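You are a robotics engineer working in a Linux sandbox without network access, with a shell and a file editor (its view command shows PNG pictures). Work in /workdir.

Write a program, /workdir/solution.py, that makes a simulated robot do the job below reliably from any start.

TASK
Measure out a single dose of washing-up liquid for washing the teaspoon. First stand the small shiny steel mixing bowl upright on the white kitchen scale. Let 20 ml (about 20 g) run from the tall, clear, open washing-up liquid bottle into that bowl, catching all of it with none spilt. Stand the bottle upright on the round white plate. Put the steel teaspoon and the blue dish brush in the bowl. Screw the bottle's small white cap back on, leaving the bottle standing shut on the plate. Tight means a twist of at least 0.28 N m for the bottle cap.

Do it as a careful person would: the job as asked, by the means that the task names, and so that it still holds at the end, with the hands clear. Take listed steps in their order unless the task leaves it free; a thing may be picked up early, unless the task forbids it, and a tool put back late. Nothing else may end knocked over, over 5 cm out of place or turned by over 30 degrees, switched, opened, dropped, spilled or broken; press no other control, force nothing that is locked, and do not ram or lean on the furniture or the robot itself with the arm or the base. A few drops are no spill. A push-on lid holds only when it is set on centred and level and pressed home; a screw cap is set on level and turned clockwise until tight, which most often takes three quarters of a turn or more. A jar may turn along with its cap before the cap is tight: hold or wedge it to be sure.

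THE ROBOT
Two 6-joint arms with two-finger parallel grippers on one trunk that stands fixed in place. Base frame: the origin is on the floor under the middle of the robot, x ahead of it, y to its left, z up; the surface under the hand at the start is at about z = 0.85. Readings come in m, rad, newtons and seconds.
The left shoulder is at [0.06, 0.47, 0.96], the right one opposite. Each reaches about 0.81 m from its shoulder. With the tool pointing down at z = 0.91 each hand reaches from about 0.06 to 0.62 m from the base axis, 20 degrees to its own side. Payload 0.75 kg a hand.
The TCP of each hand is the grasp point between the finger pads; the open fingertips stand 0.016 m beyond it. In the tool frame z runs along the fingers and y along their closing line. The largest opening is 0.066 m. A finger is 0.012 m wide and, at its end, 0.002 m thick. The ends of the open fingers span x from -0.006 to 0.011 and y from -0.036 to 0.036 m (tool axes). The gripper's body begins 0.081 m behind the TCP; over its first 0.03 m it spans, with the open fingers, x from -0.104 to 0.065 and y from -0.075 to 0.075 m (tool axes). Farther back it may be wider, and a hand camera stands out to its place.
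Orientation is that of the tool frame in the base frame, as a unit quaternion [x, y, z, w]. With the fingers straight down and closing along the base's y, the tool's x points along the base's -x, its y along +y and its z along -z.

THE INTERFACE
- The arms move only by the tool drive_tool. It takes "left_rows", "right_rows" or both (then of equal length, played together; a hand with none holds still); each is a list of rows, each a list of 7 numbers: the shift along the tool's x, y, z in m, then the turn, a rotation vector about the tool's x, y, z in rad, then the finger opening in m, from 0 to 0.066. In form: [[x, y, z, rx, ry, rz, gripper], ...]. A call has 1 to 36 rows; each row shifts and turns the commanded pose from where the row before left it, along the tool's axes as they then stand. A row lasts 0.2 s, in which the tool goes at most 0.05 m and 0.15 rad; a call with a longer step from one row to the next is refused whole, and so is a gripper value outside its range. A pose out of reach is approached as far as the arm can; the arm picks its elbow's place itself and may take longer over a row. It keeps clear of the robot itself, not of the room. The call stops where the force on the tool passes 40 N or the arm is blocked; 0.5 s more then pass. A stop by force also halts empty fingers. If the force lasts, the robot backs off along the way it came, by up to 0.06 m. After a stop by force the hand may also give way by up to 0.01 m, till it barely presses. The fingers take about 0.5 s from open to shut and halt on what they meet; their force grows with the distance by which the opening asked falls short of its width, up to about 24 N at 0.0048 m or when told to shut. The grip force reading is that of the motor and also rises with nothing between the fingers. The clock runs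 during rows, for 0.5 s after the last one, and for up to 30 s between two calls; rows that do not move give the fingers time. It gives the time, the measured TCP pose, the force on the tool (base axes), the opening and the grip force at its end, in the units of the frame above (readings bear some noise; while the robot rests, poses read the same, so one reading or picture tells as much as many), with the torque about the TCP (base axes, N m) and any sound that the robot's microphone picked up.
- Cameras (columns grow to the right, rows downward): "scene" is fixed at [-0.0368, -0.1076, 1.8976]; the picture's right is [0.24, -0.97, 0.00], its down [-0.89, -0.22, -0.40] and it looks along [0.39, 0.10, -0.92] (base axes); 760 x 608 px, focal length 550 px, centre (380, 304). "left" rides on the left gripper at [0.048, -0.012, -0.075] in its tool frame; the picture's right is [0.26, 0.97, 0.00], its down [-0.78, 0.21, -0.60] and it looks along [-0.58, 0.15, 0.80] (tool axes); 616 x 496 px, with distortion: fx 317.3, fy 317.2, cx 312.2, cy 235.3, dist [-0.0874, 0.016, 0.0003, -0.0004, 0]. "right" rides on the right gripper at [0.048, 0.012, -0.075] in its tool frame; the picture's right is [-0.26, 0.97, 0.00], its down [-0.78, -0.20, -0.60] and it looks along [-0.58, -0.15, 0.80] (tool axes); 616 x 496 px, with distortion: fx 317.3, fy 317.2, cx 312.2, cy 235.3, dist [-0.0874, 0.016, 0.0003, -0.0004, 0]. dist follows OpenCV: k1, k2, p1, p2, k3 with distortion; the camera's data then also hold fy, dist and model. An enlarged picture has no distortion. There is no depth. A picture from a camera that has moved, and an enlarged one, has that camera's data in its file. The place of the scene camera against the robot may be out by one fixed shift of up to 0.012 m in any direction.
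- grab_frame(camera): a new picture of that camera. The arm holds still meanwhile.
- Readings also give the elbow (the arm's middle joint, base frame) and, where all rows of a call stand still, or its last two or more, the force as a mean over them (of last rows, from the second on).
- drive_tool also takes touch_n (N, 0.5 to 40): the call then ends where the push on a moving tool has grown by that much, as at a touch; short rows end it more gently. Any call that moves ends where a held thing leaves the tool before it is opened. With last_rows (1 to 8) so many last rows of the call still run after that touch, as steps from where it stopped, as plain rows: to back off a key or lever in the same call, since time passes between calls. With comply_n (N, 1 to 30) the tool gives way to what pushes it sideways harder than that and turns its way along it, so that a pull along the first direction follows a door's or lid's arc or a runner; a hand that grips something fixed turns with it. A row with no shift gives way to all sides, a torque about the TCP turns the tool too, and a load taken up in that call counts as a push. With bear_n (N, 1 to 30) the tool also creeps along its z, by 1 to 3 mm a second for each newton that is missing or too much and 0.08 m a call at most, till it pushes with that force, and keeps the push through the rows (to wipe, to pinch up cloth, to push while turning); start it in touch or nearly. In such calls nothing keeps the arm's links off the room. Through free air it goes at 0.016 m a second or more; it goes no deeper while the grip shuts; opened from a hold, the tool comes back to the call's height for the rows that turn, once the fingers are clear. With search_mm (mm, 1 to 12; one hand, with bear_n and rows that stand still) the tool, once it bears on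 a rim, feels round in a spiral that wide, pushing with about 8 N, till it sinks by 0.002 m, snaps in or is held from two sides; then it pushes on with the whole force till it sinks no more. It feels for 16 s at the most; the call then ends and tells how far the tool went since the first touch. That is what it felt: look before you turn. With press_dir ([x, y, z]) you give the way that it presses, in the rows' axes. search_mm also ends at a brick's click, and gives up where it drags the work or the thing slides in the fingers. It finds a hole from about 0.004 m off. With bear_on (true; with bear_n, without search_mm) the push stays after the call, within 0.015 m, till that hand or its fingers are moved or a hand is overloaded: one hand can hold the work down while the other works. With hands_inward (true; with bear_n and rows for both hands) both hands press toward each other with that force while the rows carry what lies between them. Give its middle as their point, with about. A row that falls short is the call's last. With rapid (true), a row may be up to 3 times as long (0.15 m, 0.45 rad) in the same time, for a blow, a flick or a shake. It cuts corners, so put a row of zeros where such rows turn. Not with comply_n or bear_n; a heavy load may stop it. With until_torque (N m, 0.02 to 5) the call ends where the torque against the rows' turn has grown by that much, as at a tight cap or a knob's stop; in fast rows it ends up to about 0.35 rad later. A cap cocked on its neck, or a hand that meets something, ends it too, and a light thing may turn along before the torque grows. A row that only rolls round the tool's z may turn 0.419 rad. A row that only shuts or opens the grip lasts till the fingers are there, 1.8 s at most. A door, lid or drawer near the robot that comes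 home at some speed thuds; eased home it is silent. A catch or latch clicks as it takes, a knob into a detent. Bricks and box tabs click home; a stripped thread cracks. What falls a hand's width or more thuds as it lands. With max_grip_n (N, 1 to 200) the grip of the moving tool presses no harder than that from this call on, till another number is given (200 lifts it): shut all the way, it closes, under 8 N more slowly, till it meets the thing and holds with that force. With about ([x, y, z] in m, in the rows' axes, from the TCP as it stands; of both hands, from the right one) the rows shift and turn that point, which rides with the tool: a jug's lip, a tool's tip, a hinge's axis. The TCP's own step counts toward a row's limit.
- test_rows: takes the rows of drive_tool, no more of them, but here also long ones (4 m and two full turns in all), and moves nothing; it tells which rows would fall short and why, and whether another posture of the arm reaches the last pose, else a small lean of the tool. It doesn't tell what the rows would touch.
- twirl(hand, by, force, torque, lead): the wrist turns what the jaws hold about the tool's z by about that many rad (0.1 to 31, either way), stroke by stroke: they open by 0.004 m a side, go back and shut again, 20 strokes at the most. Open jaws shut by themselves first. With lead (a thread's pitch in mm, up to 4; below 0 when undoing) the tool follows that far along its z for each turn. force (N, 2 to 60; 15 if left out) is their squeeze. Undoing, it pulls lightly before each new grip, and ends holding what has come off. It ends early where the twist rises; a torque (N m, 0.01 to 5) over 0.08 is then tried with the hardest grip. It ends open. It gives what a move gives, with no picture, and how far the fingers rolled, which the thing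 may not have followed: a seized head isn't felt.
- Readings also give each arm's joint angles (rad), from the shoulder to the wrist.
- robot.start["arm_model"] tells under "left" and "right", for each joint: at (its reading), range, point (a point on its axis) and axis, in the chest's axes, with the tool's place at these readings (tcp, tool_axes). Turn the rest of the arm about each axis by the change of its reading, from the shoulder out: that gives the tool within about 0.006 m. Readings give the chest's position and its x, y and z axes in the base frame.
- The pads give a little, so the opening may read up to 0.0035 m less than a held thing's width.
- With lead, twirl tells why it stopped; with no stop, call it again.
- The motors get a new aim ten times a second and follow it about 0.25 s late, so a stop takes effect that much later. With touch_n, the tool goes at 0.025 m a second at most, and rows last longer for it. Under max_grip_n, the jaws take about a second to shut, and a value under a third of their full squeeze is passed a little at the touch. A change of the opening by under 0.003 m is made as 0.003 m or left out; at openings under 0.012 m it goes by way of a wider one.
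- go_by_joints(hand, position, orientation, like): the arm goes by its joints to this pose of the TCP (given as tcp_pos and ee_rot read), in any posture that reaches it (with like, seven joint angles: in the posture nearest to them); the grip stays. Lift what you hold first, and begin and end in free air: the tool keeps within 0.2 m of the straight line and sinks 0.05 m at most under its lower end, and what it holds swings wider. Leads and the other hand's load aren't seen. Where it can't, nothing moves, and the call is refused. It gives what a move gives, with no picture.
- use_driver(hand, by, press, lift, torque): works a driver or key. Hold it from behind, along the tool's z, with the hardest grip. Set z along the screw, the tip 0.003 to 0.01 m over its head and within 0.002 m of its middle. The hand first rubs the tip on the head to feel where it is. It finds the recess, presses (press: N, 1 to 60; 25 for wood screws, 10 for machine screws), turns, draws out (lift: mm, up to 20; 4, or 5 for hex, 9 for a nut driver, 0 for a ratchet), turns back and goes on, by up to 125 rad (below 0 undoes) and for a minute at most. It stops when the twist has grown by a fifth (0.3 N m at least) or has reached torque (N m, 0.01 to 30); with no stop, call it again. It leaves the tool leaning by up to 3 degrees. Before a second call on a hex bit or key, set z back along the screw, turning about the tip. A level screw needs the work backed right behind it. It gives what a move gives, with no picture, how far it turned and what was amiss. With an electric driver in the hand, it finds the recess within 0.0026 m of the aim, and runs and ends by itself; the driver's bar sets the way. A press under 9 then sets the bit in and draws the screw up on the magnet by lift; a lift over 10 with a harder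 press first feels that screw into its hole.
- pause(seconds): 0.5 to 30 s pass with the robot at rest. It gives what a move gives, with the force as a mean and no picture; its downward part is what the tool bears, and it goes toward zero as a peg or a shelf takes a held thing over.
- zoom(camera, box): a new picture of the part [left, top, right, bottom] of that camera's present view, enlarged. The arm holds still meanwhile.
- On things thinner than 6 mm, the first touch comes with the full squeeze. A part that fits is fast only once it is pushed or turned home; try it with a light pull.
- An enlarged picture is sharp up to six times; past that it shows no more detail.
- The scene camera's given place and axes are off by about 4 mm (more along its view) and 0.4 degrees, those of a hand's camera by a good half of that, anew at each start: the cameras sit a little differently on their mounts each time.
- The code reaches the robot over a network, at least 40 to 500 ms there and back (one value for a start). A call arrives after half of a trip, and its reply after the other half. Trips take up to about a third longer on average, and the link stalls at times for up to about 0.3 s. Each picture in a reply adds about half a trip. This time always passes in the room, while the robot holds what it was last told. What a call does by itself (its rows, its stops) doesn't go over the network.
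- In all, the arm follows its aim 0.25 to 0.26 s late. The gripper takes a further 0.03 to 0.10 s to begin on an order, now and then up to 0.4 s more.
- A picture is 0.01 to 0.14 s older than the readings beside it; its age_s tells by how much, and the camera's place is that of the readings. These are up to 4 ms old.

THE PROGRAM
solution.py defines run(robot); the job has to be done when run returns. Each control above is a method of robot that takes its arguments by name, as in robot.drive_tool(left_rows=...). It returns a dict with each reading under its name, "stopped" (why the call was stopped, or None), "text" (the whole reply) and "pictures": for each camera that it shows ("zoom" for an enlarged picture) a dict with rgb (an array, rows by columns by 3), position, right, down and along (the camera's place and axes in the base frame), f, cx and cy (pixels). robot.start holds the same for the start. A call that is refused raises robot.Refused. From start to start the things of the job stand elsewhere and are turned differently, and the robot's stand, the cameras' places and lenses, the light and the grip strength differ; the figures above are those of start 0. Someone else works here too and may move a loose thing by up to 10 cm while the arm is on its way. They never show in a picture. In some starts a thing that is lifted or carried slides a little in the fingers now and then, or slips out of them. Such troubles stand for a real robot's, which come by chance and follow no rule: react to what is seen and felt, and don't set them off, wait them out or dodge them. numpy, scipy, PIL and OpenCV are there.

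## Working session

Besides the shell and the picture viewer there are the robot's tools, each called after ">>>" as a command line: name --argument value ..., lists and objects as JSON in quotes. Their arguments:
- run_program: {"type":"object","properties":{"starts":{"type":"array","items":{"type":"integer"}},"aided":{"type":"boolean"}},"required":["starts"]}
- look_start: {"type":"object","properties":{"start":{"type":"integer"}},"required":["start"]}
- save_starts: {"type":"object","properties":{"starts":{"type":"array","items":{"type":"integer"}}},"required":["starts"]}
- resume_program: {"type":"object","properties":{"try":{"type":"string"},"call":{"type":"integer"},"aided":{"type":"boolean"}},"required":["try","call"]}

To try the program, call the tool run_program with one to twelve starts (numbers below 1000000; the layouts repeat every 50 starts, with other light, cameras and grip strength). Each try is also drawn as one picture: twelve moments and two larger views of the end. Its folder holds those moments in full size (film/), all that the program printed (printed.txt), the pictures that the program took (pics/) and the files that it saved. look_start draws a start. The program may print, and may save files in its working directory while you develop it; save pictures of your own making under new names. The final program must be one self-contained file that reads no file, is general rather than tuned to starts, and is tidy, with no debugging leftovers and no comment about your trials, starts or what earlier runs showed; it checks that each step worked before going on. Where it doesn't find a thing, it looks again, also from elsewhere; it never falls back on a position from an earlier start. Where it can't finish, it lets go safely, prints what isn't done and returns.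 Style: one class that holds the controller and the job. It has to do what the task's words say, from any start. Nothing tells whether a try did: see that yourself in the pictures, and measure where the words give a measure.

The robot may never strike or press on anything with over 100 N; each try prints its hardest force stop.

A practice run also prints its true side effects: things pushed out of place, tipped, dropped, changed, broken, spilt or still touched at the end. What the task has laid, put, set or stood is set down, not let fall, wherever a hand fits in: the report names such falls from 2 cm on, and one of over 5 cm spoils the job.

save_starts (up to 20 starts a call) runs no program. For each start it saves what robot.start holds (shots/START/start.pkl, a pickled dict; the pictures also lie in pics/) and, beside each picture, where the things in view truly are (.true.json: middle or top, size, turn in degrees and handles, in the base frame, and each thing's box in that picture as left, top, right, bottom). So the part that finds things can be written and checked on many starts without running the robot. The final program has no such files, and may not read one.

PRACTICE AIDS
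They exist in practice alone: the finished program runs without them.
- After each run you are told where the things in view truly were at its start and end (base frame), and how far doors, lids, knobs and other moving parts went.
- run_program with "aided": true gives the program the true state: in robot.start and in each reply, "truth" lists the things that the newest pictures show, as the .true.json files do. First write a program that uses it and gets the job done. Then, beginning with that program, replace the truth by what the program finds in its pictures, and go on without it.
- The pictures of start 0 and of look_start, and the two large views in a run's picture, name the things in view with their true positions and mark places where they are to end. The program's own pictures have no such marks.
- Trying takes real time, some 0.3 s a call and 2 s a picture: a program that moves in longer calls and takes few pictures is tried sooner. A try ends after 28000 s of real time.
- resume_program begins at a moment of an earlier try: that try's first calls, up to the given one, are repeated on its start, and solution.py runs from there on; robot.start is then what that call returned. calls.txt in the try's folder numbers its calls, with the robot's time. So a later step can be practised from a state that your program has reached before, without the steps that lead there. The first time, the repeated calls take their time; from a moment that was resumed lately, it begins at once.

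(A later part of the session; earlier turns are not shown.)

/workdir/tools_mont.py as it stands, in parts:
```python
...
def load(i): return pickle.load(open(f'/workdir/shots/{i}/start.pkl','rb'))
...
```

```bash
cd /workdir; cat > tmp/m48.py <<'E'
from PIL import Image, ImageDraw
import glob
d="runs/066_start48/pics/"
ns=[f for f in sorted(glob.glob(d+"*.png")) if 264<int(f.split("/")[-1][:3])<345]
ns=[f for f in ns if int(f.split("/")[-1][:3]) in (279,280,281,286,305,308,313,318,330,339)]
m=Image.new("RGB",(380*5,310*2)); dr=ImageDraw.Draw(m)
for k,f in enumerate(ns):
    m.paste(Image.open(f).convert("RGB").resize((380,310),Image.LANCZOS),(380*(k%5),310*(k//5)))
    dr.text((380*(k%5)+4,310*(k//5)+4),f.split("/")[-1],fill=(255,0,0))
m.save("tmp/m1.png")
# scene zooms of the bowl and its surroundings at the end of each try
m=Image.new("RGB",(380*5,380*2))
for k,s in enumerate(range(40,50)):
    f=sorted(glob.glob(f"runs/066_start{s}/film/11_*s.png"))[-1]
    print(s,Image.open(f).size)
E
./py tmp/m48.py; sed -n 240,300p runs/066_start48/calls.txt | tr '\n' ';'; sed -n 1105,1200p solution.py; sed -n 1539,1580p solution.py
```

```text
40 (640, 400)
41 (640, 400)
42 (640, 400)
43 (640, 400)
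44 (640, 400)
45 (640, 400)
46 (640, 400)
47 (640, 400)
48 (640, 400)
49 (640, 400)
240 400.6 s drive_tool;241 401.5 s drive_tool;242 402.9 s drive_tool;243 405.3 s drive_tool;244 412.6 s drive_tool;245 412.9 s zoom;246 413.3 s zoom;247 413.9 s zoom;248 422.2 s drive_tool;249 423.2 s drive_tool;250 424.5 s pause;251 424.8 s grab_frame;252 426.8 s drive_tool;253 427.8 s drive_tool;254 428.7 s drive_tool;255 429.7 s drive_tool;256 430.7 s drive_tool;257 431.7 s drive_tool;258 432.7 s drive_tool;259 433.7 s drive_tool;260 434.7 s drive_tool;261 436.0 s drive_tool;262 438.4 s drive_tool;263 439.6 s drive_tool;264 441.0 s drive_tool;265 442.0 s go_by_joints;266 444.4 s drive_tool;267 452.5 s drive_tool;268 453.9 s drive_tool;269 454.1 s zoom;270 461.2 s drive_tool;271 462.4 s pause;272 462.7 s grab_frame;273 463.1 s zoom;274 466.0 s pause;275 466.3 s zoom;276 473.5 s drive_tool;277 473.8 s zoom;278 482.2 s drive_tool;279 483.2 s drive_tool;280 484.4 s pause;281 484.7 s grab_frame;282 486.9 s drive_tool;283 488.0 s drive_tool;284 489.0 s drive_tool;285 490.0 s drive_tool;286 490.9 s drive_tool;287 491.9 s drive_tool;288 493.0 s drive_tool;289 493.9 s drive_tool;290 495.3 s drive_tool;291 497.2 s drive_tool;292 502.0 s drive_tool;293 502.3 s zoom;294 505.0 s drive_tool;295 506.0 s drive_tool;296 507.3 s drive_tool;297 508.7 s drive_tool;298 511.1 s drive_tool;299 515.8 s drive_tool;300 517.0 s pause;    def tip_depth(axes, opening):
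        """How far the lowest corner of the fingertips lies under the TCP."""
        corners = np.array([[x, side * (opening / 2 + 0.002), 0.016] for x in (-0.006, 0.011) for side in (-1, 1)])
        return -(corners @ axes[2]).min()

    def approach(self, hand, name, plans, touch=(), suits=None):
        """Bring the hand to the start of the best plan for a thing and make sure of its place. Gives the plan's poses."""
        cameras = ("scene", hand) if name == "bottle" or hand in self.held else (hand, "scene")
        for _ in range(4):
            planned = self.known(name)
            q, poses = self.choose(hand, plans(planned), (name, "counter", *touch), suits)
            self.travel(hand, q)
            seen = self.find(name, cameras)
            turned = self.wrap(seen[3] - planned[3], PERIODS[name])
            if name == "bottle" and abs(turned) < 0.55:  # Its outline hardly shows so small a turn.
                turned = 0
            if self.apart(seen, planned) < 0.008 and abs(turned) < 0.12:
                self.note(name, np.r_[seen[:3], planned[3] + turned])
                if np.abs(self.joints(hand) - q).max() > 0.15:
                    self.travel(hand, q)
                turn = self.about_z(turned)
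                return [(seen[:3] + turn @ (point - planned[:3]), turn @ axes) for point, axes in poses]
        raise RuntimeError(f"the {name} doesn't stay where it is seen")

    def approach_open(self, hand, name, grips, opening=OPEN, suits=None):
        self.grip[hand] = opening
        return self.approach(hand, name, grips, suits=suits)

    def check_grip(self, hand, name, change=OPEN):
        """Make sure that a thing is between the fingers, and that their gap has changed no more than so much since they shut."""
        if not GAPS[name][0] < self.gap(hand) < GAPS[name][1]:
            raise RuntimeError(f"the {name} isn't held")
        if abs(self.gap(hand) - self.shut_gap[hand]) > change:
            raise RuntimeError(f"the {name} has slid in the fingers")

    def grasp(self, hand, name):
        self.fingers(hand, 0)
        self.shut_gap[hand] = self.gap(hand)
        self.check_grip(hand, name)

    def lift(self, hand, name, height):
        """Shut the fingers on a thing, raise it, and make sure that it has come along."""
        self.taken_at[name] = point, axes = self.pose(hand)
        self.grasp(hand, name)
        place, balls = self.found[name], np.array(BALLS[name])
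        self.held[hand] = name, axes.T @ (place[:3] - point), axes.T @ self.about_z(place[3])
        self.load[hand] = np.c_[(self.spot(place, balls[:, :3]) - point) @ axes, balls[:, 3]]
        del self.obstacles[name]
        self.move(hand, (point + height * UP, axes), free=False)
        self.check_grip(hand, name, SLID.get(name, OPEN))

    def holding_at(self, hand, point, yaw):
        """The tool's pose that has the held thing standing at a point, turned by yaw."""
        _, offset, turn = self.held[hand]
        axes = self.about_z(yaw) @ turn.T
        return point - axes @ offset, axes

    def part_with(self, hand):
        """Stop counting the held thing as part of the hand, and note where it is left."""
        name, offset, turn = self.held.pop(hand)
        point, axes = self.pose(hand)
        point, self.load[hand] = point + axes @ offset, np.zeros((0, 4))
        self.note(name, np.r_[point[:2], self.floor(name, point), self.bearing(axes @ turn[:, 0])])

    def let_go(self, hand, wider, *shifts):
        """Open the fingers wider and take the hand away by the first of the shifts that is free, or else by the freest."""
        if hand in self.held:
            self.part_with(hand)
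        self.fingers(hand, self.gap(hand) + wider)
        point, axes = self.pose(hand)
        paths = [path for path in (self.trace(hand, [(point + shift, axes)], step=0.012) for shift in shifts) if path]
        rooms = [self.clearances(hand, path, [*self.found, "counter"]).clip(None, 0.01).mean() for path in paths]
        if paths:
            self.follow(hand, paths[np.argmax(rooms - 0.001 * np.arange(len(paths)))], free=False)

    def put_back(self, hand):
        """Set the held thing down where it was taken. It may hang lower in the fingers than it did."""
        point, axes = self.taken_at[self.holds(hand)]
        if self.apart(self.pose(hand)[0], point) > 0.015:
            options = [(-10 * above, [(point + above * UP, axes), (point, axes)]) for above in (0.075, 0.05)]
            self.travel(hand, self.choose(hand, options, ["counter"])[0])
        self.lower(hand, point, axes, self.pose(hand)[0][2] - point[2], 0.004)

    def clear(self, hand):
        """After a mishap: put back or let go of what a hand holds, and take the hand away."""
        if hand in self.held:
            self.fingers(hand, 0)
            if self.gap(hand) > 0.001:
                self.put_back(hand)
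        if self.grip[hand] == 0 or self.clearance(hand, [self.joints(hand)]) < 0.02:
            back = -self.pose(hand)[1][:, 2]
            self.let_go(hand, 0.03, 0.085 * back, 0.045 * back, 0.06 * UP, 0.02 * UP)
        self.grip[hand] = OPEN
        self.park(hand)

    # ------------------------------------------------------------------ the steps of the job
    def take_by_handle(self, name, wide=OPEN, **limits):
        """Take the spoon or the brush with the left hand. For the flat spoon, the fingertips feel for the counter."""
        _, above, _, opening = HANDLES[name]
        ready, (point, axes) = self.approach_open("left", name, lambda place: self.handle_grips(name, place, **limits), wide)
        self.grip["left"] = opening
        self.move("left", ready, (point + 0.014 * UP, axes))
        self.lower("left", point, axes, 0.012, 0.001 if above else 0.012)
        self.lift("left", name, 0.055)

    def spoon_in_reach(self, place):
        """Whether the left hand could take the spoon by its handle at a place, with a bent elbow and room to spare."""
        touch = "spoon", "counter"
        try:
            q, poses = self.choose("left", self.handle_grips("spoon", place), touch)
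        except RuntimeError:
            return False
        return q[2] > 0.6 and self.clearance("left", self.trace("left", poses, q, 0.03, 0.2), touch) > 0.005

    def bring_spoon_near(self):
        """Take the spoon by its neck, with the hand slanting far out, and lay it where its handle is in reach."""
        def settings():
            for place in places:
                point, axes = self.holding_at("left", place[:3], place[3])
                cost = 10 * self.apart(place, SHOULDER["left"]) + 0.5 * abs(place[3] - yaw)
                yield cost, [(point + 0.05 * UP, axes), (point, axes)]

        scale, yaw = self.found["scale"], self.found["spoon"][3]
        places = [np.r_[self.spot(scale, [FRONT_EDGE + 0.055, y, 0]), yaw + turn * DEG]
                  for y in np.arange(-0.16, 0.01, 0.02) for turn in (0, -25, 25, -50, 50)]
        places = list(filter(self.spoon_in_reach, places))
        if not places:
            return
        self.take_by_handle("spoon", 0.04, inward=0.045, steepest=(50, 42))
        over, (point, axes) = self.choose("left", settings(), ["counter"], from_here=True)[1]
        self.move("left", over)
        self.check_grip("left", "spoon")
        self.lower("left", point, axes, 0.014, 0.002)
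        self.let_go("left", 0.022, 0.055 * UP)
        self.park("left")
        self.find("spoon")

    def put_in_bowl(self, name):
```

View /workdir/tmp/m1.png

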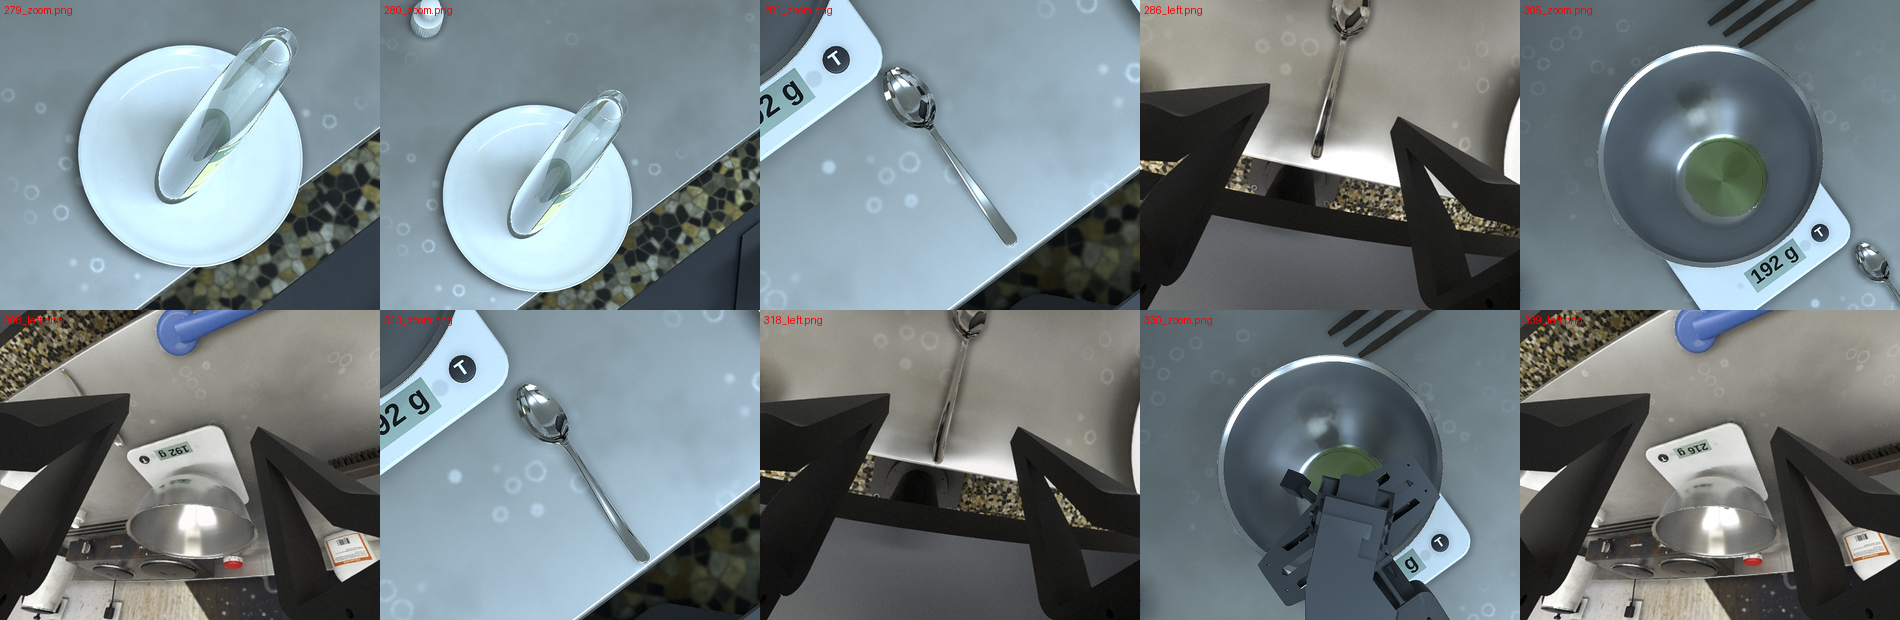

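```bash
cd /workdir; grep -n -E "^(TIGHT|DOSE|CAP_DEPTH|BOTTLE_HEIGHT)" solution.py; for s in 40 41 42 43 44 45 46 47 48 49; do echo "== $s: go_by_joints: $(grep go_by_joints runs/066_start$s/calls.txt | awk '{print $1"@"$2}' | tr '\n' ' ') | hand pics: $(ls runs/066_start$s/pics | grep -E '(left|right).png' | awk -F_ '$1>20' | sed 's/.png//; s/_left/L/; s/_right/R/' | tr '\n' ' ')"; done
cat > tmp/m49.py <<'E'
import json, glob, numpy as np
from PIL import Image, ImageDraw
m=Image.new("RGB",(380*5,300*4)); dr=ImageDraw.Draw(m)
for k,s in enumerate(range(40,50)):
    d=f"runs/066_start{s}/pics"
    zs=[]
    for f in sorted(glob.glob(d+"/*_zoom.json")):
        j=json.load(open(f)); zs.append((int(f.split("/")[-1][:3]),np.array(j["position"]),f[:-4]+"png"))
    hand=[z for z in zs if z[1][2]<1.6]
    last_weigh=[z for z in hand if np.linalg.norm(z[1]-hand[0][1])<0.03][-1][0]
    bowl=[z for z in zs if z[1][2]>1.6 and z[0]<last_weigh]
    # the hand's wide picture at the last weighing shows the scale and the counter round it
    wide=[f for f in sorted(glob.glob(d+"/*_left.png")) if int(f.split("/")[-1][:3])<last_weigh][-1]
    tail=[z for z in zs if z[1][2]>1.6][-3]
    for r,f in enumerate((wide,tail[2])):
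        x,y=380*(k%5),300*(2*(k//5)+r)
        m.paste(Image.open(f).convert("RGB").resize((380,300),Image.LANCZOS),(x,y)); dr.text((x+4,y+4),f"{s} {f.split('/')[-1]}",fill=(255,0,0))
m.save("tmp/m1.png")
E
./py tmp/m49.py
```

```text
32:BOTTLE_HEIGHT, CAP_DEPTH = 0.293, 0.017
33:DOSE, TIGHT = 20, 0.28
== 40: go_by_joints: 387@676.6 425@728.2  | hand pics: 032L 036L 040L 044L 048L 052R 056R 060R 064R 068R 088L 122R 140R 166R 185L 292L 320L 341L 349L 370L 396R 408R 411R 415R 486R 
== 41: go_by_joints: 184@347.1 396@710.5 440@771.3  | hand pics: 032L 036L 040L 044L 048L 052R 056R 060R 064R 068R 088L 113R 131R 150R 171R 221L 324L 344L 353L 372L 399R 414R 417R 421R 502R 
== 42: go_by_joints: 279@417.9 370@550.9 410@595.5  | hand pics: 030L 035L 039L 043L 047L 051R 055R 059R 063R 068R 088L 116R 134R 160R 176L 280L 301L 328L 337L 356L 376R 390R 393R 397R 468R 
== 43: go_by_joints: 387@540.9 426@581.3  | hand pics: 030L 034L 038L 042L 046L 050R 054R 056R 058R 061R 063R 067R 071R 075R 101L 127R 146R 178L 284L 315L 336L 345L 366L 392R 407R 410R 414R 
== 44: go_by_joints: 354@490.4 398@535.7  | hand pics: 036L 040L 044L 048L 052L 056R 060R 064R 068R 072R 092L 117R 139R 158L 273L 301L 310L 332L 358R 373R 376R 380R 
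== 45: go_by_joints: 285@505.2 382@679.1 421@737.5  | hand pics: 032L 036L 040L 044L 048L 052R 056R 060R 064R 068R 115L 138R 157R 182R 198L 310L 333L 341L 360L 387R 400R 403R 407R 479R 
== 46: go_by_joints: 258@466.5 350@629.8 394@690.8  | hand pics: 038L 042L 046L 050L 054L 058R 062R 066R 070R 075R 095L 119R 137R 156R 176L 281L 305L 314L 333L 353R 368R 371R 375R 451R 
== 47: go_by_joints: 352@571.6 398@624.6  | hand pics: 031L 035L 039L 043L 047L 051R 055R 059R 063R 067R 087L 125R 143R 161R 179L 284L 305L 313L 334L 361R 372R 375R 379R 457R 
== 48: go_by_joints: 265@442.0 389@654.7 428@705.9  | hand pics: 031L 035L 039L 043L 047L 051R 055R 059R 063R 068R 088L 094L 120R 138R 164R 182L 286L 308L 318L 339L 348L 369L 388R 403R 406R 410R 487R 
== 49: go_by_joints: 359@619.4 405@678.0  | hand pics: 032L 037L 041L 045L 049L 053R 057R 061R 065R 069R 089L 115R 134R 160R 189L 296L 320L 329L 350L 369R 379R 382R 386R 465R 
```

View /workdir/tmp/m1.png

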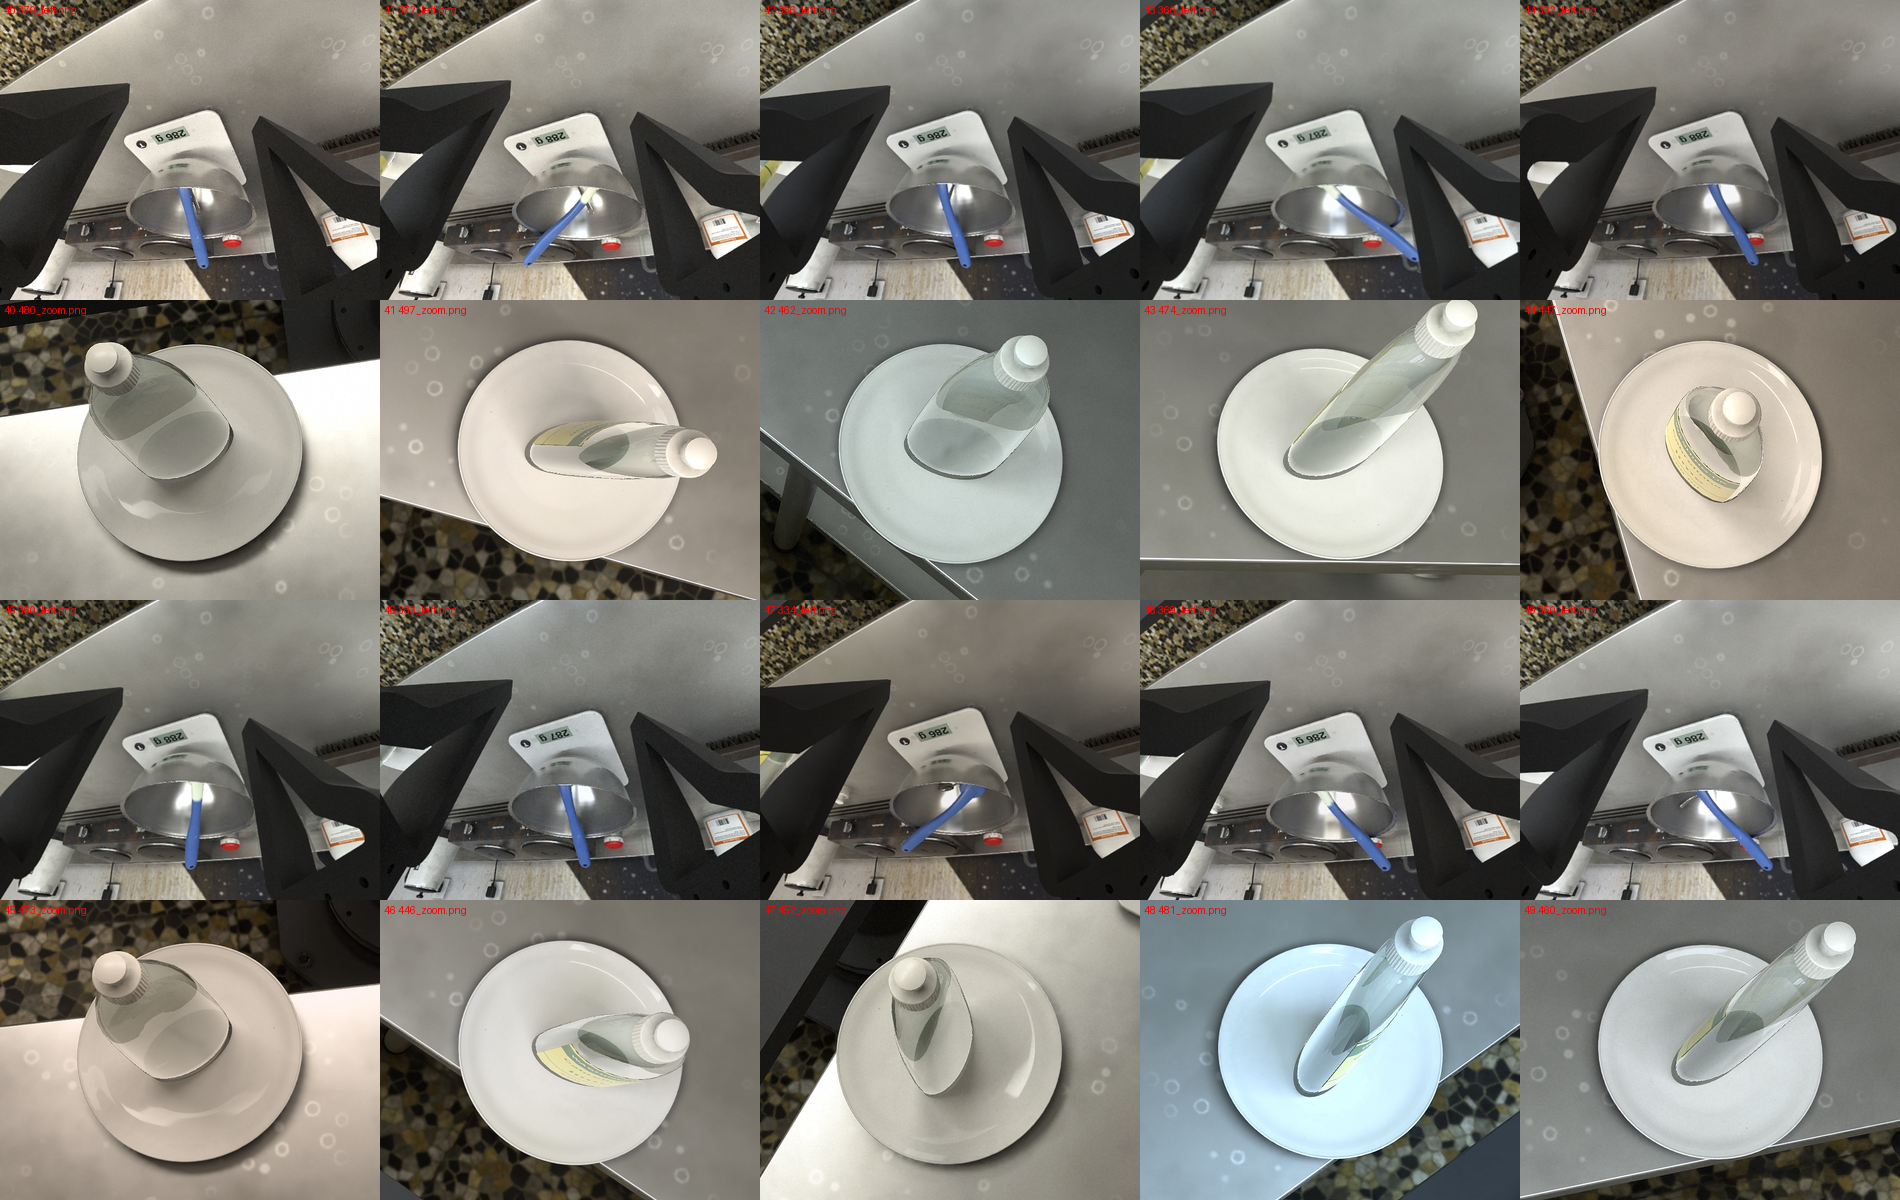

